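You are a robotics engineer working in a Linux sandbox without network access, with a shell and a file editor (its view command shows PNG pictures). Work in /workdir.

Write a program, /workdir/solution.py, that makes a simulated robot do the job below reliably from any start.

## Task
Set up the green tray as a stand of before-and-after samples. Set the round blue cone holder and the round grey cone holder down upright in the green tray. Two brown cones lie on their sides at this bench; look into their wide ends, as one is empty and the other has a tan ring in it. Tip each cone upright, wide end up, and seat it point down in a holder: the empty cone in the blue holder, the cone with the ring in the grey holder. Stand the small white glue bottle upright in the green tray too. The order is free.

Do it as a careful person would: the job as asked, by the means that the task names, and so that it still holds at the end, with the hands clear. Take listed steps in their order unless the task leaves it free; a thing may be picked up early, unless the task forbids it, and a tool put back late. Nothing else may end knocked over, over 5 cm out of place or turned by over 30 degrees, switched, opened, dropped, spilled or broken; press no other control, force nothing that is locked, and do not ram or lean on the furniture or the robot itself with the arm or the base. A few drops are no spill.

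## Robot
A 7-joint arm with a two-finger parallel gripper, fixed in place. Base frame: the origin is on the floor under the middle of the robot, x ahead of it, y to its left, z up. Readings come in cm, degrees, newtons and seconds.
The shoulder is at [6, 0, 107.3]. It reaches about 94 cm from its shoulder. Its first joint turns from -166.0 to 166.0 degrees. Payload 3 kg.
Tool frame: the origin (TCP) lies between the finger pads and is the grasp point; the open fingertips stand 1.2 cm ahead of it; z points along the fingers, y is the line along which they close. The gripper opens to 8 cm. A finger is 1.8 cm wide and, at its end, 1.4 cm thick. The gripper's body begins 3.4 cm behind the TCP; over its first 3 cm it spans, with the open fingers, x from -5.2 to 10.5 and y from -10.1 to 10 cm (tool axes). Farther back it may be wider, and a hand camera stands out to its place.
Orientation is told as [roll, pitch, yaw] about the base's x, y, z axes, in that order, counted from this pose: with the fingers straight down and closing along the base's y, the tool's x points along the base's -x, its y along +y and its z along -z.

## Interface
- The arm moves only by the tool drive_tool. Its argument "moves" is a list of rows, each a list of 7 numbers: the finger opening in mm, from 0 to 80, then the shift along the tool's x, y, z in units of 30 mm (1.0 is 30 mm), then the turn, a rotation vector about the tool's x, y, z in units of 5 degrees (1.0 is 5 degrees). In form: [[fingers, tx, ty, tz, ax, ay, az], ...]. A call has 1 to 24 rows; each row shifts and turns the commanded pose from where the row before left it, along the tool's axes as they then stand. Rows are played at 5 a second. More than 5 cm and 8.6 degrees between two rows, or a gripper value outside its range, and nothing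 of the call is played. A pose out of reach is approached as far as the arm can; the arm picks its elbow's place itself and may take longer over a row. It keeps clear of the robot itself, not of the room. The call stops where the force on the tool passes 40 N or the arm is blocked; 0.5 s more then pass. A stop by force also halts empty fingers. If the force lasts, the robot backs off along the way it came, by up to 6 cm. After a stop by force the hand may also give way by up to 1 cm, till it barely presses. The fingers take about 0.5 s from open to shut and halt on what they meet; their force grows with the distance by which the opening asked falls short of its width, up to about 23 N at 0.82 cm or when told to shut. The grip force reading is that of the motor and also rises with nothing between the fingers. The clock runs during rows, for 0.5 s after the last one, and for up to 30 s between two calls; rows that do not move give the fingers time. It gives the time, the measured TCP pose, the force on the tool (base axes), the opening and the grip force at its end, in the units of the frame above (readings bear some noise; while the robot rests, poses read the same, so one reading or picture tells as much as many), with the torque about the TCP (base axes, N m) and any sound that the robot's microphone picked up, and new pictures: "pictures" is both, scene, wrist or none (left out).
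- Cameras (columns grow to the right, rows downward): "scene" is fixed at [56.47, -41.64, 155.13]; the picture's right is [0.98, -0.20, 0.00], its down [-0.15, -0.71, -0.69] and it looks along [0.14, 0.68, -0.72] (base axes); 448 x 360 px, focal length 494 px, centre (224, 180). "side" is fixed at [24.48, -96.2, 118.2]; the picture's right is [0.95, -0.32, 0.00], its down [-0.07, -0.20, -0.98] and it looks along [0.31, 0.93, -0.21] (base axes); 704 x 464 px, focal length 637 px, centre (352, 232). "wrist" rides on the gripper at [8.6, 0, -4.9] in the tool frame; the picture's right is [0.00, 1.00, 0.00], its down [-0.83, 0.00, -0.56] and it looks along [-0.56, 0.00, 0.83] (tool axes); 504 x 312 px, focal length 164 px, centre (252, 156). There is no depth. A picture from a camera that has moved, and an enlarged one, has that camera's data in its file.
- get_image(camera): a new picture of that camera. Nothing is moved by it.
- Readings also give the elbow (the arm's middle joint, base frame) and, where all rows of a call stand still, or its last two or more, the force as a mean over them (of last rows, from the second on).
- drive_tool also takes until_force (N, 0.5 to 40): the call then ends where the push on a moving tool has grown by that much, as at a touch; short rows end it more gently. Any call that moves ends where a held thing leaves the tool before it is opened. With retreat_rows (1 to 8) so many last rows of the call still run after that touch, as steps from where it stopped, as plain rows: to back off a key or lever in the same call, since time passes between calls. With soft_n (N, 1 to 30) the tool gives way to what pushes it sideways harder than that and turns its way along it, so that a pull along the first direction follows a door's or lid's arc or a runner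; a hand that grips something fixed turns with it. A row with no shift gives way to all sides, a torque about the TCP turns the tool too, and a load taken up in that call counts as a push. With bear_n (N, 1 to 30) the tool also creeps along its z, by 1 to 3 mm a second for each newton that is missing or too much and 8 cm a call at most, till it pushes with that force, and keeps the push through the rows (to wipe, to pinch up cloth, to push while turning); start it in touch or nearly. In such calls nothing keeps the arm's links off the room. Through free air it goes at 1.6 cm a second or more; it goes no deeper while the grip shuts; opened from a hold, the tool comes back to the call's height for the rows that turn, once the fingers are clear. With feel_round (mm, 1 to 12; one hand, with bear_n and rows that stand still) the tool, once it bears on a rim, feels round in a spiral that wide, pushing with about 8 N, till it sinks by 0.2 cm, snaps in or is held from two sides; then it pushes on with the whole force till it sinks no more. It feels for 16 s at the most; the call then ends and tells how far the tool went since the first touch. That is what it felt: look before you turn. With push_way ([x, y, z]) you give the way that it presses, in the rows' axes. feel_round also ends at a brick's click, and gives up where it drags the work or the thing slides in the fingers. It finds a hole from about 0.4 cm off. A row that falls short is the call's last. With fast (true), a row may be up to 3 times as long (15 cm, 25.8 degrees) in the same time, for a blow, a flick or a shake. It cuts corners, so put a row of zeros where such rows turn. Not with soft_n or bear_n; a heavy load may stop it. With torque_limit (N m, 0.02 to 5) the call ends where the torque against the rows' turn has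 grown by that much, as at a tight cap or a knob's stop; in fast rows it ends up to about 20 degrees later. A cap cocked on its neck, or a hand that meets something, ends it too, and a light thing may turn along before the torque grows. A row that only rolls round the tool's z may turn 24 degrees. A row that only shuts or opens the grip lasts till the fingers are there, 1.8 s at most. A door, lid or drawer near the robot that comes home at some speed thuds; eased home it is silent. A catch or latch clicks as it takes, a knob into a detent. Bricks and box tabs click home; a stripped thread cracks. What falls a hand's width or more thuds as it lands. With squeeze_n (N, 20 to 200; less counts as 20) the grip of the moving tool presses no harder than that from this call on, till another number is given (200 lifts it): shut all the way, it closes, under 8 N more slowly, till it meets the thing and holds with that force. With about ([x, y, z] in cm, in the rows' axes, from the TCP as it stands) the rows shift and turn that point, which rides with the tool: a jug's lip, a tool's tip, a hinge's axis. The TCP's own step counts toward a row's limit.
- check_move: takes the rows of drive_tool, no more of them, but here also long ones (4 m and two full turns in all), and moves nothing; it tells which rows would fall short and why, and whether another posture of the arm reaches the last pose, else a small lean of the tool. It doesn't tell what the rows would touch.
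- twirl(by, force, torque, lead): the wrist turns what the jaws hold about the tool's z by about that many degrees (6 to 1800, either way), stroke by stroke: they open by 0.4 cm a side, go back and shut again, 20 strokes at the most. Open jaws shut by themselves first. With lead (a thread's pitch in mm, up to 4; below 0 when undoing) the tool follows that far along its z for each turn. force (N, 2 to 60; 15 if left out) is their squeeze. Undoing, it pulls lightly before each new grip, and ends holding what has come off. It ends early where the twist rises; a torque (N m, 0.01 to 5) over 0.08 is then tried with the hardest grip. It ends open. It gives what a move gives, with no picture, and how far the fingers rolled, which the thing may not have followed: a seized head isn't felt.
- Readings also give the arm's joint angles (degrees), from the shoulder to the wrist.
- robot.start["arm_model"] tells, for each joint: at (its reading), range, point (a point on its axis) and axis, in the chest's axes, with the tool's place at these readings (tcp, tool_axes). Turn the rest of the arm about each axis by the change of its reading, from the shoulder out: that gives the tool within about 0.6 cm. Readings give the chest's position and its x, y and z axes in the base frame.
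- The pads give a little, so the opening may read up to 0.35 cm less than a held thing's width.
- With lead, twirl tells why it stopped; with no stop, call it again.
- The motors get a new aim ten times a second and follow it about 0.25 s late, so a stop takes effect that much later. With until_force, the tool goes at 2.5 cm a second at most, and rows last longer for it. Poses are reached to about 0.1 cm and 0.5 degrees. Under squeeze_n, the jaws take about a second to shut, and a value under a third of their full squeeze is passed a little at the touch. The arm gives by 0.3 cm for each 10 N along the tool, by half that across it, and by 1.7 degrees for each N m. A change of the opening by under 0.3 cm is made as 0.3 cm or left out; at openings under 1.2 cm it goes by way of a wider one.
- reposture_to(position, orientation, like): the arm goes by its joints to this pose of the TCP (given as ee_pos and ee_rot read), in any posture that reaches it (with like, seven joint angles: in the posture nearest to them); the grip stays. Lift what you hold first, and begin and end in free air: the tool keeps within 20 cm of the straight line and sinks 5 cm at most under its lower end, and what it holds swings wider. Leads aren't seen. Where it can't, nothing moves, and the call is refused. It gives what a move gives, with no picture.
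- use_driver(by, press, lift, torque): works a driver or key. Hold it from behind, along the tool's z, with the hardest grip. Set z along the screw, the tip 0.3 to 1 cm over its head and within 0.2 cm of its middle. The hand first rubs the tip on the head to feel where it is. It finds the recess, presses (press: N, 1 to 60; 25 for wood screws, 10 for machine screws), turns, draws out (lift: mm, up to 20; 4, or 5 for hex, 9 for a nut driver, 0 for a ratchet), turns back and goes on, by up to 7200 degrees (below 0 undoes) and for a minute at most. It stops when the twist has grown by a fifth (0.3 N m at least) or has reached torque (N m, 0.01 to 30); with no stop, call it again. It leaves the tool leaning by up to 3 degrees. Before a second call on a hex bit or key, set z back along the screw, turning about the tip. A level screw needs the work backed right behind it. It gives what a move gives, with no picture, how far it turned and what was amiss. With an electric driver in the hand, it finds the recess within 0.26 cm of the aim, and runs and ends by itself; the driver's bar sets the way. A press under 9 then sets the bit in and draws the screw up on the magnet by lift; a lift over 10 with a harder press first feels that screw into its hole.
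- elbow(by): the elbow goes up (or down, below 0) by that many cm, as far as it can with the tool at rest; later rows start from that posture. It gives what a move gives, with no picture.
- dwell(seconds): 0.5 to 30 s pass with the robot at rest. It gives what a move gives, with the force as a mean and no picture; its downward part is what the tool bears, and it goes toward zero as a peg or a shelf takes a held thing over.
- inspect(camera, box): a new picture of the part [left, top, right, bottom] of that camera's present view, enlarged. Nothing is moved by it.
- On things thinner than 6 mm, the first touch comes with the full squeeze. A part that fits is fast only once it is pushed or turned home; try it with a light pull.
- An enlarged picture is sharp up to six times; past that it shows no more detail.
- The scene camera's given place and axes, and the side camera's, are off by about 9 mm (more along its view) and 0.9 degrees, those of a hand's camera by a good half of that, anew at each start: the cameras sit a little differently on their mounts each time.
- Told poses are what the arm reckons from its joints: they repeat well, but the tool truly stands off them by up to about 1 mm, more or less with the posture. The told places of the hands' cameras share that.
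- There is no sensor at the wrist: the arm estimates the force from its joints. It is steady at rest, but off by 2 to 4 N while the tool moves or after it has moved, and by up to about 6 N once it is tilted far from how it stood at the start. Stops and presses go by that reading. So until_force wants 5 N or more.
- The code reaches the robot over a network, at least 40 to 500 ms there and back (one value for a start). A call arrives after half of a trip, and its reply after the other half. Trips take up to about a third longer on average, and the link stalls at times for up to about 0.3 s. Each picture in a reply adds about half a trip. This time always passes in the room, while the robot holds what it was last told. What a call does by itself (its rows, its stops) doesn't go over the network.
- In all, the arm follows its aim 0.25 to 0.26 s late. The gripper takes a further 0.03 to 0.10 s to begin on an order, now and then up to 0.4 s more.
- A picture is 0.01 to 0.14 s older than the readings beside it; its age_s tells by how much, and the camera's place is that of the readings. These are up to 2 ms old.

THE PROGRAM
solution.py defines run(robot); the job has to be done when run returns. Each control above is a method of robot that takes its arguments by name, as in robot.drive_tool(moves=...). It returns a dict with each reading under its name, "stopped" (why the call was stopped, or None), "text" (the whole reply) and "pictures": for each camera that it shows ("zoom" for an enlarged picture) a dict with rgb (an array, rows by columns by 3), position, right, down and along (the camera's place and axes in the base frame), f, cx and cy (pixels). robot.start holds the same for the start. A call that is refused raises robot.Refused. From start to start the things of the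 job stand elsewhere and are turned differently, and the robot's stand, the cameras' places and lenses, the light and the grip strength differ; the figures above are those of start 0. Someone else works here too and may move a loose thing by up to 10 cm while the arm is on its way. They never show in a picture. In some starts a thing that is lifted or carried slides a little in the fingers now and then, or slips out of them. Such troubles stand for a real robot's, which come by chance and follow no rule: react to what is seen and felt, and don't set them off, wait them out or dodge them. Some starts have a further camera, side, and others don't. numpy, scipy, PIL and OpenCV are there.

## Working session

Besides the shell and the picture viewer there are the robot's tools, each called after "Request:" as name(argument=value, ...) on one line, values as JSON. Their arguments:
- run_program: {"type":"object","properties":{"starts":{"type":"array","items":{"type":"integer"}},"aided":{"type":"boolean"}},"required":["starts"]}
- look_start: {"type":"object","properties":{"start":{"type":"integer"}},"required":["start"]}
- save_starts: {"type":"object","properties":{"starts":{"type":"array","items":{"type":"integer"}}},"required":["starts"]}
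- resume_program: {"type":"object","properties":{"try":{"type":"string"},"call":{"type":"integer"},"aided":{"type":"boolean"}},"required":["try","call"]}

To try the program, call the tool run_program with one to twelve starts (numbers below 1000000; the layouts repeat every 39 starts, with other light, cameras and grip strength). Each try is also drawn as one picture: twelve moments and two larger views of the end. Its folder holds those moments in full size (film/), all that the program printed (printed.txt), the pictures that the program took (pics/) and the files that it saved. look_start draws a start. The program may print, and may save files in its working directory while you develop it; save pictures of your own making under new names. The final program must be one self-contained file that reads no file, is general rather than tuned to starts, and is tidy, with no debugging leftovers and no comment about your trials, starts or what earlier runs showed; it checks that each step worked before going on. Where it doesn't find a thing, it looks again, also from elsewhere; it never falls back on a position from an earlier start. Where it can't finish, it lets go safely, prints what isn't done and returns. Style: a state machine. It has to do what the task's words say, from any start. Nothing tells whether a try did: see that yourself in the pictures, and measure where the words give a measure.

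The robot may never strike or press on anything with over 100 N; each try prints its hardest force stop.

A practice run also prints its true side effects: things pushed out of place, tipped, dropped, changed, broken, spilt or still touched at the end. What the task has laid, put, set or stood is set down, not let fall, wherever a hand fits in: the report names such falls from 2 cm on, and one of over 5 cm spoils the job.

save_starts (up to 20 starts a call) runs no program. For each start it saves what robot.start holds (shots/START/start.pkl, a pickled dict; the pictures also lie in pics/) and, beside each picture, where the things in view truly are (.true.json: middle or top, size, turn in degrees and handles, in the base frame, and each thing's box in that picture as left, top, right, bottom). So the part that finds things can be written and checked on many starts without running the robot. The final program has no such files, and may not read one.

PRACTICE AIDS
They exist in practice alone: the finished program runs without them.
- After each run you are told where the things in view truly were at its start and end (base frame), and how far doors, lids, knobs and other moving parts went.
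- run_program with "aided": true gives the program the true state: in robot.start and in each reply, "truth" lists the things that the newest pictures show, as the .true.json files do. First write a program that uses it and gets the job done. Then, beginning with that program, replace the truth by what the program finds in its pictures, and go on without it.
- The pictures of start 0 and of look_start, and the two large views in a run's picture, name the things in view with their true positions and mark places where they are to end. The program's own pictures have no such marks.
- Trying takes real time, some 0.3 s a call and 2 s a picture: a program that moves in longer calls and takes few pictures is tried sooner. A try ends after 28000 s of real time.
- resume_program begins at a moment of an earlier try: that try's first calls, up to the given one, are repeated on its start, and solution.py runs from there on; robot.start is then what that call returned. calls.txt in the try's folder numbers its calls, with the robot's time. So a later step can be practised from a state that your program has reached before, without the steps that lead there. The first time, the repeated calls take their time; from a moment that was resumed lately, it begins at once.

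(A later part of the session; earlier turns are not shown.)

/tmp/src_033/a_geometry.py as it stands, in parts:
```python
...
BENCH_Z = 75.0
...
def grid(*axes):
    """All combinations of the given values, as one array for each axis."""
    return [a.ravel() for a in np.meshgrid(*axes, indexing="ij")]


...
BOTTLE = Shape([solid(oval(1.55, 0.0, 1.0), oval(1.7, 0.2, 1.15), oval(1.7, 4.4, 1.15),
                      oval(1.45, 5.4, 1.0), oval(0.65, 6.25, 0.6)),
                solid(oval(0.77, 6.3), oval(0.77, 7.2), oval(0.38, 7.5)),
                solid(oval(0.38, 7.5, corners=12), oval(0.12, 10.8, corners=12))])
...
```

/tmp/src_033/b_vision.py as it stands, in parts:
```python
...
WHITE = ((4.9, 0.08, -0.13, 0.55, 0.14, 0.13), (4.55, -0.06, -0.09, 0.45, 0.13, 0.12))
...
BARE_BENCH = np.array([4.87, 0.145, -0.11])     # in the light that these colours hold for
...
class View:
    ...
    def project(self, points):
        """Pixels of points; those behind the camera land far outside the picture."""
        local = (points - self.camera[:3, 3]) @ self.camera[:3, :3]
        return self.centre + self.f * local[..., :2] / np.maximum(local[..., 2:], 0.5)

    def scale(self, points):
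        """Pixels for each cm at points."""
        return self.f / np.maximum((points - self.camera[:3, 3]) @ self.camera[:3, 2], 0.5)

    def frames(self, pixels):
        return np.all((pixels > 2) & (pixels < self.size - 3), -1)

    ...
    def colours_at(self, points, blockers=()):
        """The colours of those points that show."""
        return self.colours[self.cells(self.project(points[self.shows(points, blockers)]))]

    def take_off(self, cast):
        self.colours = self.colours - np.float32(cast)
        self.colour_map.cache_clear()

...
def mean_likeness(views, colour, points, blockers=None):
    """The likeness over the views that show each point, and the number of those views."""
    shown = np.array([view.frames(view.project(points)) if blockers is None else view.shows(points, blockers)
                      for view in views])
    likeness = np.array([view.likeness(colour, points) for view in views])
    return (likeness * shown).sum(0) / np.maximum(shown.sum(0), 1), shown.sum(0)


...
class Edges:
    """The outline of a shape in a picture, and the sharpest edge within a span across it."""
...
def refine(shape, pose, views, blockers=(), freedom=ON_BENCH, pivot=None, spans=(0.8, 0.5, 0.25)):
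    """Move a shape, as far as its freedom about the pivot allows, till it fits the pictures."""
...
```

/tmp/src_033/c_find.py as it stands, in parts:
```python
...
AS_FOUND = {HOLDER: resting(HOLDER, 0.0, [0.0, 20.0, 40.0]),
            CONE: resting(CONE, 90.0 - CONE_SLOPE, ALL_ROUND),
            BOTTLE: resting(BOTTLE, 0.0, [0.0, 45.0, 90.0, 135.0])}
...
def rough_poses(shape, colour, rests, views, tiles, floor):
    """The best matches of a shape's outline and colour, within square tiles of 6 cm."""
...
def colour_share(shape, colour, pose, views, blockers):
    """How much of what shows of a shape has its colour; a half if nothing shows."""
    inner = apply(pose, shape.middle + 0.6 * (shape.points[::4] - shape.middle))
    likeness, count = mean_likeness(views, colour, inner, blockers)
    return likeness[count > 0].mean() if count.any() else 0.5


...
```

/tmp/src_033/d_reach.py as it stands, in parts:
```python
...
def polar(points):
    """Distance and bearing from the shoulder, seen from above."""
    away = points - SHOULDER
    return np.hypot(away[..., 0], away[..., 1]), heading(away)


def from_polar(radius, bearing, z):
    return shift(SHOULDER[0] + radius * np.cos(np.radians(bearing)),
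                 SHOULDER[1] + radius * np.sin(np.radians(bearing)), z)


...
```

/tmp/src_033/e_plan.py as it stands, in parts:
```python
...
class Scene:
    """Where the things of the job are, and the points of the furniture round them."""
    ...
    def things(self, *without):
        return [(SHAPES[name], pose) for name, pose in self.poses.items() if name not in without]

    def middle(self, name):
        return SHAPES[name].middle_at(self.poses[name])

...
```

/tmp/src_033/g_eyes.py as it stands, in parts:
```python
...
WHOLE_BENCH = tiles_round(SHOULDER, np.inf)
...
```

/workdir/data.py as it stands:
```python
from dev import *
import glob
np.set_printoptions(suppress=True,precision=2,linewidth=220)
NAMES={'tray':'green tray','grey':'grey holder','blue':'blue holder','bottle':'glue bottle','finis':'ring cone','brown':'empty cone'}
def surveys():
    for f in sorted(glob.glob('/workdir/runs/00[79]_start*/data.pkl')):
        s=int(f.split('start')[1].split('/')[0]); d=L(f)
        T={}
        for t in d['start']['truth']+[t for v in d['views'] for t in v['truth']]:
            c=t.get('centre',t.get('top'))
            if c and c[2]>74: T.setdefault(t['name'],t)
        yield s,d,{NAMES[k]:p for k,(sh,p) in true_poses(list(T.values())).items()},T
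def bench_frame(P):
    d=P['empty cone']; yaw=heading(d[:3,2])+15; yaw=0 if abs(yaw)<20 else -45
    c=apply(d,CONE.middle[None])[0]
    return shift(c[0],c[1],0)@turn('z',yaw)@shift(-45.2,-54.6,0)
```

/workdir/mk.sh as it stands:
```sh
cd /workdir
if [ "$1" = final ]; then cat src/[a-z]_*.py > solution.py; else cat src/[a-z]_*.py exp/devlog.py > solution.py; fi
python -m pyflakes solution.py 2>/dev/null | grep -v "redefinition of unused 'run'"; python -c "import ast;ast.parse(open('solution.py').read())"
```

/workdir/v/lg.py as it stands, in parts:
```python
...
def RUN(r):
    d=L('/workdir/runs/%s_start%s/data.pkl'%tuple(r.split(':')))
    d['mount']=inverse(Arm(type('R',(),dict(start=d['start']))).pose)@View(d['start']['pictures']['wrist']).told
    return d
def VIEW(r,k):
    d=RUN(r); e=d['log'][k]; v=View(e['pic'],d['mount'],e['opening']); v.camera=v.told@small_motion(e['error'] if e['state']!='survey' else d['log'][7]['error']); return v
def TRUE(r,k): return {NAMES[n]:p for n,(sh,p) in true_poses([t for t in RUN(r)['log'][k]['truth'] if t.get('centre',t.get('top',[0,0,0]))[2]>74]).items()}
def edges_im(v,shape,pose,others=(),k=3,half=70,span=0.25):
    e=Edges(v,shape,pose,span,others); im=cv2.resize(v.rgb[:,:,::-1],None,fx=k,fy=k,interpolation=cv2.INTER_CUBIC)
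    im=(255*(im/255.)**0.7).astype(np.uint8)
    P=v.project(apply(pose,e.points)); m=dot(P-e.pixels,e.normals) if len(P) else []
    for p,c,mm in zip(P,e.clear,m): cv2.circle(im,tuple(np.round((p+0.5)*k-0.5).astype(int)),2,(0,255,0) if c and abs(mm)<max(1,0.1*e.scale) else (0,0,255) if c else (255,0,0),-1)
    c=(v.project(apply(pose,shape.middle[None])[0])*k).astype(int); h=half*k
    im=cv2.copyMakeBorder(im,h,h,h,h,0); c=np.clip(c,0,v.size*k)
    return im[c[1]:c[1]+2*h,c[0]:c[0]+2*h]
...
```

```bash
cd /workdir; cat src/b_vision.py src/c_find.py
```

```text
# ---------------------------------------------------------------- pictures

# A colour has one or more shades: log brightness, log red over green and log blue over green,
# and then the spreads of these.
GREEN = ((3.8, -0.5, -0.41, 0.9, 0.19, 0.17),)
BLUE = ((3.9, -0.2, 0.27, 0.6, 0.17, 0.14),         # on the bench
        (3.5, -0.46, 0.32, 0.55, 0.17, 0.15))       # and in the tray's shade
GREY = ((4.05, 0.0, -0.11, 0.5, 0.12, 0.12), (3.55, -0.14, -0.11, 0.45, 0.14, 0.13))
WHITE = ((4.9, 0.08, -0.13, 0.55, 0.14, 0.13), (4.55, -0.06, -0.09, 0.45, 0.13, 0.12))
WOOD = ((4.1, 0.42, -0.57, 0.7, 0.12, 0.11),)
BLACK = ((2.7, -0.03, -0.05, 0.65, 0.2, 0.22),)
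BROWN = ((3.5, 0.34, -0.2, 0.6, 0.19, 0.2),         # a cone's outside,
         (2.5, 0.45, -0.24, 0.6, 0.27, 0.22),       # its inside
         (3.9, 0.25, -0.36, 0.45, 0.12, 0.1))       # and the ring
BARE_BENCH = np.array([4.87, 0.145, -0.11])     # in the light that these colours hold for
BORDER_COLOURS = {TRAY: GREEN, CONE: BROWN}     # these tell a thing's outline from its inner edges
TINT_GAIN = 2.5                                 # edges in tint are far less noisy than in brightness


@cache
def hand_in_view(opening):
    return Shape(HAND_BODY.parts[:1] + fingers(opening))


class View:
    """A picture and its camera. A hand camera's picture also knows where the hand is."""

    def __init__(self, picture, mount=None, opening=FULL_OPENING):
        self.rgb = picture["rgb"]
        self.size = np.array(self.rgb.shape[1::-1])
        self.f = picture["f"]
        self.centre = np.array([picture["cx"], picture["cy"]]) - 0.5
        self.told = shift(*picture["position"])
        axes = np.column_stack([picture[name] for name in ("right", "down", "along")])
        self.told[:3, :3] = Rotation.from_matrix(axes).as_matrix()
        self.camera = self.told
        self.tool = None if mount is None else self.told @ inverse(mount)
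        self.blockers = [] if mount is None else [(hand_in_view(round(opening, 1)), self.tool)]
        smooth = cv2.GaussianBlur(np.sqrt(self.rgb.astype(np.float32) + 8.0), (0, 0), 0.8)
        grey = smooth.mean(-1, keepdims=True)
        self.contrast = grey + TINT_GAIN * (smooth - grey)
        self.grain = 0.03 + np.median(np.linalg.norm(np.diff(self.contrast, axis=1), axis=-1))
        red, green, blue = np.moveaxis(np.log(np.maximum(smooth ** 2 - 6.0, 1.0)), -1, 0)
        self.colours = np.dstack([(red + green + blue) / 3, red - green, blue - green])
        self.colour_map, self.edge_map = cache(self.colour_map), cache(self.edge_map)

    def project(self, points):
        """Pixels of points; those behind the camera land far outside the picture."""
        local = (points - self.camera[:3, 3]) @ self.camera[:3, :3]
        return self.centre + self.f * local[..., :2] / np.maximum(local[..., 2:], 0.5)

    def scale(self, points):
        """Pixels for each cm at points."""
        return self.f / np.maximum((points - self.camera[:3, 3]) @ self.camera[:3, 2], 0.5)

    def frames(self, pixels):
        return np.all((pixels > 2) & (pixels < self.size - 3), -1)

    def cells(self, pixels):
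        """Rows and columns of the nearest pixels."""
        column, row = np.moveaxis(np.clip(pixels + 0.5, 0, self.size - 1).astype(int), -1, 0)
        return row, column

    def shows(self, points, blockers=()):
        """Whether points are in the picture and not behind the hand or the blockers."""
        shown = self.frames(self.project(points))
        for shape, pose in [*self.blockers, *blockers]:
            shown[shown] = ~shape.hides(pose, self.camera[:3, 3], points[shown])
        return shown

    def colours_at(self, points, blockers=()):
        """The colours of those points that show."""
        return self.colours[self.cells(self.project(points[self.shows(points, blockers)]))]

    def take_off(self, cast):
        self.colours = self.colours - np.float32(cast)
        self.colour_map.cache_clear()

    def colour_map(self, colour):
        """How near each pixel comes to a colour, from 0 to 1."""
        offs = [(self.colours - shade[:3]) / shade[3:] for shade in np.float32(colour)]
        return np.exp(-np.min([dot(off, off) for off in offs], 0) ** 2 / 16)

    def likeness(self, colour, points):
        return self.colour_map(colour)[self.cells(self.project(points))]

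    def edge_map(self, slack):
        """How clear an edge lies within some pixels, for each of eight directions across it."""
        gx = cv2.Sobel(self.contrast, -1, 1, 0, scale=0.125)
        gy = cv2.Sobel(self.contrast, -1, 0, 1, scale=0.125)
        strength = np.sqrt(dot(gx, gx) + dot(gy, gy)) + 1e-6
        clarity = strength ** 2 / (strength ** 2 + (2.5 * self.grain) ** 2)
        maps = []
        for angle in np.arange(8) * np.pi / 8:
            across = np.linalg.norm(gx * np.cos(angle) + gy * np.sin(angle), axis=-1) / strength
            maps.append(cv2.dilate((clarity * across ** 8).astype(np.float32), np.ones((2 * slack + 1,) * 2)))
        return np.array(maps)


def mean_likeness(views, colour, points, blockers=None):
    """The likeness over the views that show each point, and the number of those views."""
    shown = np.array([view.frames(view.project(points)) if blockers is None else view.shows(points, blockers)
                      for view in views])
    likeness = np.array([view.likeness(colour, points) for view in views])
    return (likeness * shown).sum(0) / np.maximum(shown.sum(0), 1), shown.sum(0)


# ---------------------------------------------------------------- fitting shapes to pictures

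QUARTER_TURN = np.array([[0.0, -1.0], [1.0, 0.0]])


def loop_samples(corners, pixels, spacing):
    """Evenly spaced points along a closed loop, with their outward normals in the picture."""
    sides = np.roll(pixels, -1, 0) - pixels
    ends = np.concatenate([[0.0], np.cumsum(np.linalg.norm(sides, axis=1))])
    count = int(np.clip(ends[-1] / spacing, 6, 240))
    where = np.interp((np.arange(count) + 0.5) * ends[-1] / count, ends, np.arange(len(ends)))
    side = np.minimum(where.astype(int), len(sides) - 1)
    points = corners[side] + (where - side)[:, None] * (np.roll(corners, -1, 0) - corners)[side]
    return points, unit(sides[side] @ QUARTER_TURN)


def outline(view, shape, pose, spacing=4.0):
    """Points of a shape (in its own frame) that show as edges, and their normals in the picture."""
    hulls = []
    for part in shape.parts:
        pixels = view.project(apply(pose, part)).astype(np.float32)
        order = cv2.convexHull(pixels, returnPoints=False).ravel()
        hulls.append((part[order], pixels[order]))
    found = []
    for corners, pixels in hulls:
        points, normals = loop_samples(corners, pixels, spacing)
        outer = np.ones(len(points), bool)
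        beside = view.project(apply(pose, points)) + normals
        for _, other in hulls:
            if other is not pixels:
                outward = (np.roll(other, -1, 0) - other) @ QUARTER_TURN
                outer &= np.any(beside @ outward.T > dot(other, outward), axis=1)
        found.append((points[outer], normals[outer]))
    for loop in shape.creases:
        if unit(view.camera[:3, 3] - apply(pose, loop).mean(0)) @ pose[:3, 2] > 0.25:
            found.append(loop_samples(loop, view.project(apply(pose, loop)), spacing))
    return tuple(np.vstack(column) for column in zip(*found))


class Edges:
    """The outline of a shape in a picture, and the sharpest edge within a span across it."""

    def __init__(self, view, shape, pose, span, blockers=()):
        points, normals = outline(view, shape, pose)
        shown = view.shows(apply(pose, points), blockers)
        self.view, self.points, self.normals, self.share = view, points[shown], normals[shown], shown.mean()
        self.pixels = view.project(apply(pose, self.points))
        self.clear = np.zeros(len(self.points), bool)
        if shown.any():
            self.scale = view.scale(apply(pose, self.points).mean(0))
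            self.snap(int(np.clip(span * self.scale, 3, 24)), BORDER_COLOURS.get(shape))

    def snap(self, half, colour):
        steps = np.arange(-half - 2, half + 3)
        across = self.pixels[:, None] + steps[:, None] * self.normals[:, None]
        tangents = (self.normals @ QUARTER_TURN)[:, None]
        profile = sum(cv2.remap(self.view.contrast, (across + k * tangents).astype(np.float32), None,
                                cv2.INTER_LINEAR) for k in (-1.5, 0.0, 1.5)) / 3
        slope = np.linalg.norm(profile[:, 2:] - profile[:, :-2], axis=-1) / 2
        left, middle, right = slope[:, :-2], slope[:, 1:-1], slope[:, 2:]
        peak = (middle >= left) & (middle >= right) & self.view.frames(across[:, 2:-2])
        merit = peak * np.sqrt(middle) * np.exp(-0.8 * (steps[2:-2] / half) ** 2)
        if colour:
            likeness = self.view.colour_map(colour)[self.view.cells(across)]
            merit *= 0.2 + np.maximum(likeness[:, :-4] - likeness[:, 4:], 0.0)
        best = np.arange(len(merit)), merit.argmax(1)
        left, middle, right = left[best], middle[best], right[best]
        fraction = np.clip(0.5 * (right - left) / np.maximum(2 * middle - left - right, 1e-6), -0.5, 0.5)
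        self.pixels = self.pixels + (steps[2:-2][best[1]] + fraction)[:, None] * self.normals
        self.clear = peak[best] & (middle > 1.5 * self.view.grain)

    def misses(self, pose):
        """How many pixels the outline at a pose lies off the clear edges."""
        return dot(self.view.project(apply(pose, self.points)) - self.pixels, self.normals)[self.clear]

    def hits(self, pose):
        return np.sum(np.abs(self.misses(pose)) < max(1.0, 0.1 * self.scale)) if self.clear.any() else 0


def small_motion(values):
    """The pose for a shift (3 values) and a rotation vector (3 values)."""
    return shift(*values[:3]) @ twist(values[3:])


# How freely a fitted thing may shift and turn, along and about the axes of its pivot.
ON_BENCH = np.array([3.0, 3.0, 0.0, 0.0, 0.0, 30.0])
IN_FINGERS = {CONE: np.array([1.0, 0.1, 1.0, 2.0, 15.0, 2.0]),
              HOLDER: np.array([1.0, 0.1, 1.0, 0.0, 0.0, 0.0]),
              BOTTLE: np.array([1.0, 0.1, 1.0, 0.0, 2.0, 0.0])}
IN_PLACE = np.array([0.15, 0.15, 0.0, 0.0, 0.0, 2.0])
IN_SEAT = np.array([0.3, 0.3, 0.1, 1.0, 1.0, 15.0])
ASKEW = np.array([1.5, 1.5, 1.0, 12.0, 12.0, 20.0])
CAMERA_PLAY = np.array([0.5, 0.5, 1.0, 0.6, 0.6, 0.6])


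def best_values(misses, values, tolerance):
    """Values near zero that make the misses small. Misses well over the tolerance count little."""
    def residuals(values):
        off = misses(values) / tolerance
        return np.concatenate([tolerance * np.sign(off) * np.sqrt(np.log1p(off ** 2)), 2.0 * values])

    return least_squares(residuals, values, max_nfev=8).x


@dataclass
class Fit:
    pose: np.ndarray
    support: float          # share of the shown outline that lies on an edge
    share: float            # how much of the outline the best picture shows


def refine(shape, pose, views, blockers=(), freedom=ON_BENCH, pivot=None, spans=(0.8, 0.5, 0.25)):
    """Move a shape, as far as its freedom about the pivot allows, till it fits the pictures."""
    if pivot is None:
        pivot = shift(*shape.middle_at(pose))
    start, axes = inverse(pivot) @ pose, np.diag(freedom)[freedom > 0]
    amounts = np.zeros(len(axes))

    def moved(values):
        return pivot @ small_motion(values @ axes) @ start

    def misses(values):
        there = moved(values)
        return np.concatenate([e.misses(there) for e in edges])

    for span in spans:
        edges = [Edges(view, shape, moved(amounts), span, blockers) for view in views]
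        amounts = best_values(misses, amounts, max(0.7, 3 * span))
    pose = moved(amounts)
    support = sum(e.hits(pose) for e in edges) / max(sum(len(e.points) for e in edges), 1)
    return Fit(pose, support, max(e.share for e in edges))


def calibrate(views, things, error, spans):
    """Fit the hand camera's offset on its mount and the things' places to several pictures at once."""
    values = np.concatenate([error / CAMERA_PLAY, np.zeros(3 * len(things))])

    def placed(values):
        offset = small_motion(values[:6] * CAMERA_PLAY)
        for view in views:
            view.camera = view.told @ offset
        return [(shape, shift(x, y) @ shift(*pose[:3, 3]) @ turn("z", 10 * spin) @ shift(*-pose[:3, 3]) @ pose)
                for (shape, pose), (x, y, spin) in zip(things, values[6:].reshape(-1, 3))]

    def misses(values):
        now = placed(values)
        return np.concatenate([e.misses(now[k][1]) for k, e in edges])

    for span in spans:
        now = placed(values)
        edges = [(k, Edges(view, *thing, span, now[:k] + now[k + 1:]))
                 for k, thing in enumerate(now) for view in views]
        values = best_values(misses, values, max(0.6, 2 * span))
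    return values[:6] * CAMERA_PLAY, [pose for _, pose in placed(values)]


# ---------------------------------------------------------------- finding things

def resting(shape, tilt, turns, roll=0.0):
    """Poses of a shape tilted on the level z = 0, with its middle over the origin."""
    tilted = turn("x", tilt) @ turn("z", roll) @ shift(*-shape.middle)
    return turn("z", turns) @ shift(z=-shape.lowest(tilted)) @ tilted


ALL_ROUND = np.arange(0.0, 360.0, 10.0)
AS_FOUND = {HOLDER: resting(HOLDER, 0.0, [0.0, 20.0, 40.0]),
            CONE: resting(CONE, 90.0 - CONE_SLOPE, ALL_ROUND),
            BOTTLE: resting(BOTTLE, 0.0, [0.0, 45.0, 90.0, 135.0])}
TOPPLED = {HOLDER: resting(HOLDER, 105.0, ALL_ROUND),
           CONE: resting(CONE, 180.0, ALL_ROUND[:6]),
           BOTTLE: resting(BOTTLE, 90.0, ALL_ROUND)}


def bench_grid(step, z):
    """A square grid of points round the robot, as rows and columns."""
    ticks = np.arange(-110.0, 110.0, step)
    return np.stack(np.broadcast_arrays(ticks[:, None], ticks[None], z), -1)


def rough_tray(views):
    """The tray's pose from the largest green patch, or None if that is too small."""
    points = bench_grid(1.0, BENCH_Z + TRAY_HEIGHT - 1.0)
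    green = (mean_likeness(views, GREEN, points)[0] > 0.4) & (polar(points)[0] < 100)
    labels = ndimage.label(ndimage.binary_opening(ndimage.binary_closing(green), iterations=2))[0]
    areas = np.bincount(labels.ravel(), minlength=2)[1:]
    if areas.max() < TRAY_OUTER.prod():
        return None
    middle, sides, angle = cv2.minAreaRect(points[labels == areas.argmax() + 1][:, :2].astype(np.float32))
    return shift(*middle, BENCH_Z) @ turn("z", angle + 90.0 * (sides[0] > sides[1]))


def rough_poses(shape, colour, rests, views, tiles, floor):
    """The best matches of a shape's outline and colour, within square tiles of 6 cm."""
    offsets = box(*[np.arange(-3.0, 3.0, 0.4)] * 2, [0.0])
    height = shape.middle_at(rests[0]) * UP
    core, surround = oval(0.12 * shape.radius, 0.0, corners=5), oval(1.1 * shape.radius, 0.0, corners=8)
    matches = []
    for tile in tiles:
        spots = tile + offsets
        spots[:, 2] = floor(spots)
        likeness = mean_likeness(views, colour, spots[:, None] + height + core)[0].mean(1)
        if shape in BORDER_COLOURS:
            likeness -= mean_likeness(views, colour, spots[:, None] + height + surround)[0].mean(1) ** 2
        spots, likeness = spots[likeness > 0.4], likeness[likeness > 0.4]
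        seeing = [view for view in views if view.frames(view.project(spots + height)).any()]
        for rest in rests if seeing else []:
            pose, edge, seen = shift(*spots[0]) @ rest, 0.0, 0.0
            for view in seeing:
                scale = view.scale(spots[0] + height)
                points, normals = outline(view, shape, pose, 0.7 * scale)
                pixels = view.project(apply(pose, points) + (spots - spots[0])[:, None])
                across = np.round(heading(normals) / 22.5).astype(int) % 8
                edges = view.edge_map(int(np.clip(0.28 * scale, 1, 4)))[(across, *view.cells(pixels))]
                framed = view.frames(pixels)
                edge, seen = edge + (edges * framed).mean(1), seen + framed.mean(1)
            score = edge / (seen + 0.3) * likeness ** 0.3
            matches.append((score.max(), shift(*spots[score.argmax()]) @ rest))
    return [pose for _, pose in sorted(matches, key=lambda match: -match[0])]


def colour_share(shape, colour, pose, views, blockers):
    """How much of what shows of a shape has its colour; a half if nothing shows."""
    inner = apply(pose, shape.middle + 0.6 * (shape.points[::4] - shape.middle))
    likeness, count = mean_likeness(views, colour, inner, blockers)
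    return likeness[count > 0].mean() if count.any() else 0.5


def search(shape, colour, rests, views, tiles, floor, blockers, tries=6):
    """Good fits of a shape at different places in the tiles, the best first."""
    tried, fits = [], []
    for pose in rough_poses(shape, colour, rests, views, tiles, floor):
        middle = shape.middle_at(pose)
        if (sum(np.linalg.norm(middle - other) < 4.0 for other in tried) >= 2
                or any(other.gaps(there[None], middle[None])[0] < 1.0 for other, there in blockers)):
            continue
        tried.append(middle)
        fit = refine(shape, pose, views, blockers)
        fit.support *= min(1.0, 2.0 * colour_share(shape, colour, fit.pose, views, blockers))
        fits.append(fit)
        if len(tried) == tries:
            break
    distinct = []
    for fit in sorted(fits, key=lambda fit: -fit.support):
        middles = [shape.middle_at(other.pose) for other in (fit, *distinct)]
        if fit.share > 0.5 and all(np.linalg.norm(middles[0] - other) > 4.0 for other in middles[1:]):
            distinct.append(fit)
    return distinct


def find_furniture(views, blockers):
    """Points round the tall wooden walls and the black bag that rise from the bench, a cell wide of them."""
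    step, levels = 1.5, BENCH_Z + np.arange(0.5, 46.0, 1.5)

    def rise(colour, widest, least):
        """For each cell whose foot has the colour in all pictures, how many levels over it have it too."""
        feet = bench_grid(step, BENCH_Z + widest)
        taken = np.abs(polar(feet)[0] - 75.0) < 33.0
        shown = np.array([view.shows(feet[taken], blockers) for view in views])
        alike = np.array([view.likeness(colour, feet[taken]) > least for view in views])
        taken[taken] = (shown.sum(0) > 1) & (alike | ~shown).all(0)
        taken = ndimage.binary_opening(ndimage.binary_closing(taken), np.ones((3, 3)))
        columns = feet[taken][:, None] * (1 - UP) + np.maximum(levels, BENCH_Z + widest)[:, None] * UP
        likeness, count = mean_likeness(views, colour, columns)
        heights = np.zeros(taken.shape)
        heights[taken] = np.logical_and.accumulate((likeness > 0.45) | (count == 0), axis=1).sum(1)
        return heights

    wall = ndimage.binary_dilation(rise(WOOD, 0.5, 0.02) * step > 15.0, np.ones((3, 3)))
    heights = np.where(wall, len(levels), np.minimum(rise(BLACK, 6.5, 0.15), BAG_HEIGHT / step))
    filled = np.arange(len(levels)) < heights[..., None]
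    row, column, level = np.nonzero(filled & ~ndimage.binary_erosion(filled, border_value=1))
    return bench_grid(step, 0.0)[row, column] + levels[level, None] * UP
```

Request:
run_program(starts=[333], aided=true)

```text
start 333: the program ran to its end; ended at 315 s after 162 calls; force stops 0; side effects: none; picture: runs/034_start333/film.png
truly, at the start (base frame, cm): cone holder middle [37.3, 79.0, 77.6], turned -19.0 degrees; green packing tray top [13.0, 71.0, 75.4], turned 0.0 degrees; cone holder middle [33.0, 61.0, 77.6], turned 0.0 degrees; brown cone middle [45.2, 59.6, 76.8], turned 75.0 degrees; blue cone holder top [37.3, 79.0, 75.5], turned -19.0 degrees; finished cone middle [7.6, 63.7, 77.2], turned 175.0 degrees; grey cone holder top [33.0, 61.0, 75.5], turned 0.0 degrees; glue bottle middle [48.6, 75.1, 80.4], turned -53.0 degrees
truly, at the end (base frame, cm): cone holder middle [13.0, 62.7, 78.0], turned -35.0 degrees; green packing tray top [13.0, 71.0, 75.4], turned 0.0 degrees; cone holder middle [7.4, 79.2, 78.0], turned -91.0 degrees; brown cone middle [13.0, 62.7, 80.8], turned 145.0 degrees; blue cone holder top [13.0, 62.7, 75.9], turned -35.0 degrees; finished cone middle [7.4, 79.2, 80.8], turned -151.0 degrees; grey cone holder top [7.4, 79.2, 75.9], turned -91.0 degrees; glue bottle middle [13.1, 70.9, 80.8], turned -21.0 degrees; green packing tray middle [13.0, 71.0, 77.5], turned 0.0 degrees; black backpack middle [-14.2, 79.6, 82.5], turned 0.0 degrees; tied cable coil middle [4.0, 96.5, 75.8], turned -60.0 degrees; orange box middle [10.0, 110.7, 117.0], turned 6.0 degrees; marker pen middle [-2.5, 109.2, 115.4], turned -4.0 degrees; blue label box middle [19.5, 111.5, 115.9], turned 6.0 degrees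; marker pen middle [32.5, 108.8, 115.4], turned 3.0 degrees
truly, parts that move: drill chuck turns from 0 (shut) to 360 (open) degrees: 0 at the start, 0 to 0 on the way, 0 at the end; drill feed lever turns from 0 (shut) to 75 (open) degrees: -0 at the start, -0 to -0 on the way, -0 at the end
The stand of samples is set up.
```

```bash
cd /workdir; cut -c1-200 runs/034_start333/dev.txt
```

```text
[('RLIMIT_AS', (-1, -1)), ('RLIMIT_CPU', (-1, -1)), ('RLIMIT_DATA', (-1, -1)), ('RLIMIT_RSS', (-1, -1))]
survey   -> IDENTIFY t=24 cpu=30.1 pic=7 M255/260 [ 0.04  0.   -0.43 -0.67 -0.46  0.48] 2494
      green tray [13.01 70.96 77.5 ] green err [ 0.01 -0.04  0.  ] yaw -0 tilt 0/None
      blue holder [37.36 78.94 77.6 ] blue  err [ 0.06 -0.06  0.  ] yaw 4 tilt 0/0
      first cone [ 7.65 63.61 77.15] 
      second cone [45.25 59.59 76.75] 
      grey holder [33.04 60.92 77.6 ] grey  err [ 0.04 -0.08  0.  ] yaw -1 tilt 0/0
      glue bottle [-18.14  56.01  80.4 ] glue  err [-66.74 -19.09   0.  ] yaw 47 tilt 0/0
      ring first cone 0.5500426
      ring second cone -0.83102036
identify -> PLAN     t=69 cpu=2.1 pic=9 M277/286 [ 0.01  0.07 -0.41 -0.56 -0.42  0.5 ] 2494
      green tray [13.02 70.96 77.5 ] green err [ 0.02 -0.04  0.  ] yaw 0 tilt 0/None
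      blue holder [37.38 78.93 77.6 ] blue  err [ 0.08 -0.07  0.  ] yaw 6 tilt 0/0
      grey holder [33.05 60.92 77.6 ] grey  err [ 0.05 -0.08  0.  ] yaw -1 tilt 0/0
      glue bottle [-18.06  56.01  80.4 ] glue  err [-66.66 -19.09   0.  ] yaw 46 tilt 0/0
      empty cone [45.26 59.6  76.75] empty err [ 0.06 -0.   -0.05] yaw -0 tilt 71/71
      ring cone [ 7.64 63.63 77.15] ring  err [ 0.04 -0.07 -0.05] yaw -0 tilt 71/71
plan     -> APPROACH t=69 cpu=4.1 pic=9 M323/328 grey holder final=1 | r66.7 a66 z78.7 tilt12 to158 | r79.1 a89 z79.1 tilt12 to45
approach -> GRASP    t=77 cpu=0.3 pic=10 M323/328 grey  err [0.1  0.03 0.  ] yaw 1 tilt 0/0 op 8.00 q [  47   45   24   79  -13   70 -152]
grasp    -> CARRY    t=86 cpu=0.2 pic=11 M323/328 op 5.80
carry    -> CARRY    t=92 cpu=0.5 pic=12 M323/328 grey  err [ 0.06  0.03 -0.04] yaw -1 tilt 0/0 op 5.80 q [ 81  61  10  66   0  45 -49]
carry    -> PLACE    t=94 cpu=0.3 pic=13 M323/328 grey  err [ 0.04 -0.03 -0.1 ] yaw -1 tilt 0/0 op 5.80 q [ 81  61  10  66   0  46 -48]
      touch z=79.07 [0.5, 0.0, -4.6]
place    -> PLAN     t=99 cpu=0.2 pic=14 M323/328 grey  err [ 0.06 -0.01  0.  ] yaw -0 tilt 0/0 op 8.00 q [ 78  49  12  74   0  50 -48]
plan     -> APPROACH t=99 cpu=1.5 pic=14 M351/354 ring cone final=1 | r68.0 a88 z79.8 tilt31 to124 | r78.6 a88 z85.8 tilt55 to61
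      track glue bottle GONE glue  err [-66.66 -19.09   0.  ] yaw 46 tilt 0/0
approach -> PLAN     t=104 cpu=0.4 pic=15 M351/354 ring  err [ 0.08 -0.1  -0.05] yaw -0 tilt 71/71 op 8.00 q [ 72  59  11  52  13  90 -21]
plan     -> SEARCH   t=104 cpu=0.0 pic=15 M351/354 ring cone final=1 | r68.0 a88 z79.8 tilt31 to124 | r78.6 a88 z85.8 tilt55 to61
      find glue bottle False 
      find glue bottle False 
      find glue bottle True glue  err [ 0.05 -0.02  0.  ] yaw 2 tilt 0/0
search   -> PLAN     t=150 cpu=47.7 pic=24 M438/437 [ 0.01  0.07 -0.41 -0.56 -0.42  0.5 ] 2494
      green tray [13.02 70.96 77.5 ] green err [ 0.02 -0.04  0.  ] yaw 0 tilt 0/None
      blue holder [37.38 78.93 77.6 ] blue  err [ 0.08 -0.07  0.  ] yaw 6 tilt 0/0
      grey holder [ 7.36 79.19 78.  ] grey  err [ 0.06 -0.01  0.  ] yaw -0 tilt 0/0
      empty cone [45.26 59.6  76.75] empty err [ 0.06 -0.   -0.05] yaw -0 tilt 71/71
      ring cone [ 7.68 63.6  77.15] ring  err [ 0.08 -0.1  -0.05] yaw -0 tilt 71/71
      glue bottle [48.65 75.08 80.4 ] glue  err [ 0.05 -0.02  0.  ] yaw 2 tilt 0/0
plan     -> APPROACH t=150 cpu=2.2 pic=24 M448/481 ring cone final=1 | r68.0 a88 z79.8 tilt31 to124 | r78.6 a88 z85.8 tilt55 to61
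approach -> GRASP    t=186 cpu=0.2 pic=25 M448/481 ring  err [ 0.05 -0.08 -0.05] yaw -0 tilt 71/71 op 8.00 q [ 73  59   9  52  15  90 -22]
grasp    -> CARRY    t=195 cpu=0.2 pic=26 M448/481 op 7.00
carry    -> CARRY    t=200 cpu=0.4 pic=27 M448/481 ring  err [ 0.1  -0.1  -0.08] yaw 0 tilt 71/71 op 7.00 q [  53   54   39   82   35   40 -100]
carry    -> PLACE    t=201 cpu=0.3 pic=28 M448/481 ring  err [ 0.09  0.06 -0.06] yaw -0 tilt 0/1 op 7.00 q [  52   55   40   82   36   39 -101]
      touch z=85.70 [-1.6, 1.3, 0.7]
place    -> PLAN     t=208 cpu=0.1 pic=29 M448/481 ring  err [ 0.16 -0.11 -0.02] yaw -0 tilt 0/0 op 8.00 q [  41   51   42   90   36   43 -107]
plan     -> APPROACH t=208 cpu=2.3 pic=29 M476/481 blue holder final=1 | r84.9 a68 z78.9 tilt24 to-22 | r63.3 a84 z79.3 tilt24 to-180
approach -> GRASP    t=217 cpu=0.3 pic=30 M476/481 blue  err [ 0.02 -0.03  0.  ] yaw 1 tilt 0/0 op 8.00 q [  60   51   14   76  -34   36 -135]
      find blue holder True blue  err [ 0.   -0.04  0.  ] yaw 2 tilt 0/0
      track blue holder MOVED blue  err [ 0.   -0.04  0.  ] yaw 2 tilt 0/0
grasp    -> PLAN     t=221 cpu=0.4 pic=31 M476/481 op 8.00
plan     -> APPROACH t=221 cpu=2.0 pic=31 M465/481 glue bottle final=1 | r86.2 a60 z79.3 tilt32 to-6 | r71.1 a84 z79.7 tilt32 to0
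approach -> GRASP    t=226 cpu=0.3 pic=32 M465/481 glue  err [-0.01 -0.09  0.  ] yaw 6 tilt 0/0 op 8.00 q [  48   49   15   85  -37   18 -147]
grasp    -> CARRY    t=235 cpu=0.3 pic=33 M465/481 op 3.04
      slid 0.36 1.0
carry    -> CARRY    t=241 cpu=0.7 pic=34 M465/481 glue  err [0.09 0.16 0.24] yaw 1 tilt 1/0 op 3.04 q [  74   45    4  104  -54   -3 -135]
carry    -> PLACE    t=243 cpu=0.4 pic=35 M465/481 glue  err [0.04 0.17 0.29] yaw 0 tilt 0/1 op 3.04 q [  74   45    4  104  -54   -3 -135]
      touch z=79.64 [-1.0, 0.5, -1.7]
place    -> PLAN     t=248 cpu=0.3 pic=36 M465/481 glue  err [-0.02  0.04  0.  ] yaw 4 tilt 0/0 op 8.00 q [  68   28   10  121  -56   -2 -135]
plan     -> APPROACH t=248 cpu=0.7 pic=36 M489/488 blue holder final=1 | r76.1 a67 z78.7 tilt0 to36 | r63.2 a84 z79.1 tilt0 to0
approach -> GRASP    t=258 cpu=0.3 pic=37 M489/488 blue  err [ 0.06 -0.04  0.  ] yaw 2 tilt 0/0 op 8.00 q [ 71  50  -6  68   5  62 -38]
grasp    -> CARRY    t=267 cpu=0.3 pic=38 M489/488 op 5.20
carry    -> CARRY    t=272 cpu=0.4 pic=39 M489/488 blue  err [ 0.04 -0.03 -0.07] yaw 1 tilt 0/0 op 5.20 q [ 91  37  -8 108   8  36  -6]
carry    -> PLACE    t=274 cpu=0.3 pic=40 M489/488 blue  err [ 0.07 -0.1  -0.12] yaw 2 tilt 0/0 op 5.20 q [ 91  37  -8 108   8  36  -6]
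      touch z=79.02 [0.2, 0.9, -4.6]
place    -> PLAN     t=279 cpu=0.2 pic=41 M489/488 blue  err [ 0.07 -0.06  0.  ] yaw 2 tilt 0/0 op 8.00 q [ 91  26  -8 109   5  45  -4]
plan     -> APPROACH t=279 cpu=0.1 pic=41 M489/488 empty cone final=1 | r72.3 a53 z79.4 tilt45 to90 | r62.0 a84 z85.9 tilt32 to0
approach -> GRASP    t=284 cpu=0.2 pic=42 M489/488 empty err [ 0.02 -0.04 -0.05] yaw -0 tilt 71/71 op 8.00 q [ 43  55 -10  67  52  81  12]
grasp    -> CARRY    t=293 cpu=0.1 pic=43 M489/488 op 6.96
carry    -> CARRY    t=299 cpu=0.3 pic=44 M489/488 empty err [ 0.09 -0.05 -0.05] yaw 0 tilt 71/71 op 6.96 q [ 88  19  -2 132  13  -3 -11]
carry    -> PLACE    t=300 cpu=0.3 pic=45 M489/488 empty err [0.04 0.03 0.05] yaw -0 tilt 0/0 op 6.96 q [ 84  18   2 133  13  -4 -13]
      touch z=85.88 [0.0, -0.1, -0.5]
place    -> PLAN     t=307 cpu=0.2 pic=46 M489/488 empty err [-0.01 -0.05 -0.06] yaw 2 tilt 0/0 op 7.96 q [ 82   7   4 144  13  -3 -13]
plan     -> REVIEW   t=307 cpu=0.0 pic=46 M489/488 
review   -> PLAN     t=314 cpu=0.6 pic=48 M489/488 [ 0.01  0.07 -0.41 -0.56 -0.42  0.5 ] 2494
      green tray [13.05 70.99 77.5 ] green err [ 0.05 -0.01  0.  ] yaw 0 tilt 0/0
      blue holder [12.98 62.76 78.  ] blue  err [-0.02  0.06  0.  ] yaw 0 tilt 0/0
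      grey holder [ 7.46 79.12 78.  ] grey  err [ 0.06 -0.08  0.  ] yaw -0 tilt 0/0
      empty cone [13.01 62.67 80.71] empty err [ 0.01 -0.03 -0.09] yaw 1 tilt 0/0
      ring cone [ 7.41 79.19 80.73] ring  err [ 0.01 -0.01 -0.07] yaw 1 tilt 0/0
      glue bottle [13.17 70.95 80.8 ] glue  err [0.07 0.05 0.  ] yaw -7 tilt 0/0
plan     -> LEAVE    t=314 cpu=0.0 pic=48 M489/488 
leave    -> None     t=314 cpu=0.0 pic=48 M489/488 
```

Request:
run_program(starts=[333], aided=true)

```text
start 333: the program ran to its end; ended at 10 s after 8 calls; force stops 0; side effects: none; picture: runs/035_start333/film.png
truly, at the start (base frame, cm): cone holder middle [37.3, 79.0, 77.6], turned -19.0 degrees; green packing tray top [13.0, 71.0, 75.4], turned 0.0 degrees; cone holder middle [33.0, 61.0, 77.6], turned 0.0 degrees; brown cone middle [45.2, 59.6, 76.8], turned 75.0 degrees; blue cone holder top [37.3, 79.0, 75.5], turned -19.0 degrees; finished cone middle [7.6, 63.7, 77.2], turned 175.0 degrees; grey cone holder top [33.0, 61.0, 75.5], turned 0.0 degrees; glue bottle middle [48.6, 75.1, 80.4], turned -53.0 degrees
truly, at the end (base frame, cm): cone holder middle [37.3, 79.0, 77.6], turned -19.0 degrees; green packing tray top [13.0, 71.0, 75.4], turned 0.0 degrees; cone holder middle [33.0, 61.0, 77.6], turned 0.0 degrees; brown cone middle [45.2, 59.6, 76.8], turned 75.0 degrees; blue cone holder top [37.3, 79.0, 75.5], turned -19.0 degrees; finished cone middle [7.6, 63.7, 77.2], turned 175.0 degrees; grey cone holder top [33.0, 61.0, 75.5], turned 0.0 degrees; glue bottle middle [48.6, 75.1, 80.4], turned -53.0 degrees
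0 135
1 235
2 335
3 435
4 535
5 635
6 735
7 835
```

```bash
cd /workdir; bash mk.sh final; cat dev.py | head -30; cd v; export OMP_NUM_THREADS=1 OPENBLAS_NUM_THREADS=1; cat > b1.py <<'EOF'
from lg import *
import time
r=sys.argv[1]; d=RUN(r)
print([ (k,e['state'],e['pic']['rgb'].shape) for k,e in enumerate(d['log'][:9])])
views=[VIEW(r,k) for k in range(7)]
sc=Scene(); sc.poses=dict(d['log'][7]['poses']); bot=sc.poses.pop('glue bottle')
bearing=polar(sc.middle('green tray'))[1]
beside={side: from_polar(*grid(np.arange(60.0, 90.0, 2.0), bearing + side * np.arange(15.0, 32.0)),BENCH_Z)[:, :3, 3] for side in (-1, 1)}
side=max(beside,key=lambda s: mean_likeness(views[:3],WHITE,beside[s])[0].mean())
cast=np.median(np.vstack([v.colours_at(beside[side]) for v in views[:3]]),axis=0)-BARE_BENCH
print('cast',cast)
for v in views: v.take_off(cast)
tiles=WHOLE_BENCH
sharp=sum(v.frames(v.project(tiles))&(v.scale(tiles)>2.4) for v in views); tiles=tiles[sharp>=len(views)/3.5]
others=sc.things()
rp=rough_poses(BOTTLE,WHITE,AS_FOUND[BOTTLE],views,tiles,sc.floor)
for p in rp[:14]:
    f=refine(BOTTLE,p,views,others); print(p[:2,3],'->',f.pose[:2,3],'%.2f %.2f col %.2f'%(f.support,f.share,colour_share(BOTTLE,WHITE,f.pose,views,others)),[len(Edges(v,BOTTLE,f.pose,0.25,others).points) for v in views])
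T=TRUE(r,5)['glue bottle']
for p in (T,bot):
    f=refine(BOTTLE,p,views,others); print(p[:2,3],'->',f.pose[:2,3],'%.2f %.2f col %.2f'%(f.support,f.share,colour_share(BOTTLE,WHITE,f.pose,views,others)),[len(Edges(v,BOTTLE,f.pose,0.25,others).points) for v in views])
rows=[np.hstack([edges_im(v,BOTTLE,p,others,k=2,half=45) for v in views]) for p in (T,bot)]
cv2.imwrite('a.png',np.vstack(rows))
EOF
python b1.py 034:333
```

```text
import glob, pickle, sys
for f in sorted(glob.glob('/workdir/src/[a-z]_*.py')):
    exec(compile(open(f).read(),f,'exec'))
from tools import montage, L
def mount_of(start):
    m=start['arm_model']; T=shift(*start['ee_pos']); T[:3,:3]=Rotation.from_matrix(np.array(m['tool_axes']).T).as_matrix()
    return inverse(T)@View(start['pictures']['wrist']).told
def true_poses(T):
    out={}
    for t in T:
        n=t['name']
        if n=='green packing tray':
            c=t.get('top',t.get('centre')); out['tray']=(TRAY,shift(c[0],c[1],75)@turn('z',t['yaw']))
        if n in('blue cone holder','grey cone holder'): out[n[:4]]=(HOLDER,shift(t['top'][0],t['top'][1],t['top'][2]-0.5)@turn('z',t['yaw']))
        if n=='glue bottle': out['bottle']=(BOTTLE,shift(*t['centre'])@turn('z',t['yaw'])@turn('x',t['tilt'])@shift(0,0,-5.4))
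        if n in('brown cone','finished cone'): out[n[:5]]=(CONE,shift(*t['centre'])@turn('z',t['yaw'])@turn('x',t['tilt'])@shift(0,0,-4.95))
    return out
def draw(view,items,k=2):
    im=cv2.resize(view.rgb[:,:,::-1],None,fx=k,fy=k,interpolation=cv2.INTER_CUBIC)
    for it in items:
        sh,po=it[:2]; col=it[2] if len(it)>2 else (0,255,255)
        p,n=outline(view,sh,po,3.0)
        for u in view.project(apply(po,p)):
            if abs(u).max()<5000: cv2.circle(im,tuple(np.round((u+0.5)*k-0.5).astype(int)),1,col,-1)
    return im
[(0, 'survey', (312, 504, 3)), (1, 'survey', (312, 504, 3)), (2, 'survey', (312, 504, 3)), (3, 'survey', (312, 504, 3)), (4, 'survey', (312, 504, 3)), (5, 'survey', (312, 504, 3)), (6, 'survey', (312, 504, 3)), (7, 'identify', (312, 504, 3)), (8, 'identify', (312, 504, 3))]
cast [-0.12  0.07 -0.08]
[-18.6  55.8] -> [-18.25  56.02] 0.61 0.48 col 0.59 [10, 13, 0, 0, 0, 0, 0]
[-5.4 57. ] -> [-4.72 57.37] 0.36 1.00 col 0.99 [18, 31, 25, 9, 0, 0, 0]
[-18.2  55.8] -> [-19.62  55.71] 0.67 0.45 col 0.73 [9, 12, 0, 0, 0, 0, 0]
[-5.4 57. ] -> [-4.85 57.29] 0.32 1.00 col 0.99 [19, 31, 19, 7, 0, 0, 0]
[-18.2  55.8] -> [-17.83  55.73] 0.48 0.52 col 0.58 [11, 12, 0, 0, 0, 0, 0]
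[-5.4 57. ] -> [-5.31 57.22] 0.28 1.00 col 1.00 [19, 33, 18, 8, 0, 0, 0]
[48.6 75. ] -> [48.63 75.05] 0.67 1.00 col 0.95 [0, 28, 21, 21, 30, 23, 33]
[-5. 57.] -> [-4.68 57.43] 0.42 1.00 col 0.99 [18, 31, 26, 10, 0, 0, 0]
[-18.2  55.8] -> [-17.91  55.5 ] 0.65 0.43 col 0.54 [9, 12, 0, 0, 0, 0, 0]
[-23.4  55. ] -> [-24.38  54.11] 0.80 0.24 col 0.92 [5, 0, 0, 0, 0, 0, 0]
[-4.6 57.4] -> [-4.43 57.54] 0.30 1.00 col 0.99 [18, 30, 29, 9, 0, 0, 0]
[48.6 75. ] -> [48.61 75.11] 0.71 1.00 col 0.94 [0, 28, 21, 21, 30, 22, 33]
[-15.  55.] -> [-13.56  54.89] 0.44 0.55 col 0.84 [11, 6, 0, 0, 0, 0, 0]
[-15.  55.] -> [-14.75  55.2 ] 0.52 0.57 col 0.65 [12, 11, 0, 0, 0, 0, 0]
[48.6 75.1] -> [48.64 75.06] 0.67 1.00 col 0.96 [0, 28, 21, 21, 30, 23, 33]
[-18.14  56.01] -> [-18.1   55.98] 0.77 0.48 col 0.64 [10, 12, 0, 0, 0, 0, 0]
```

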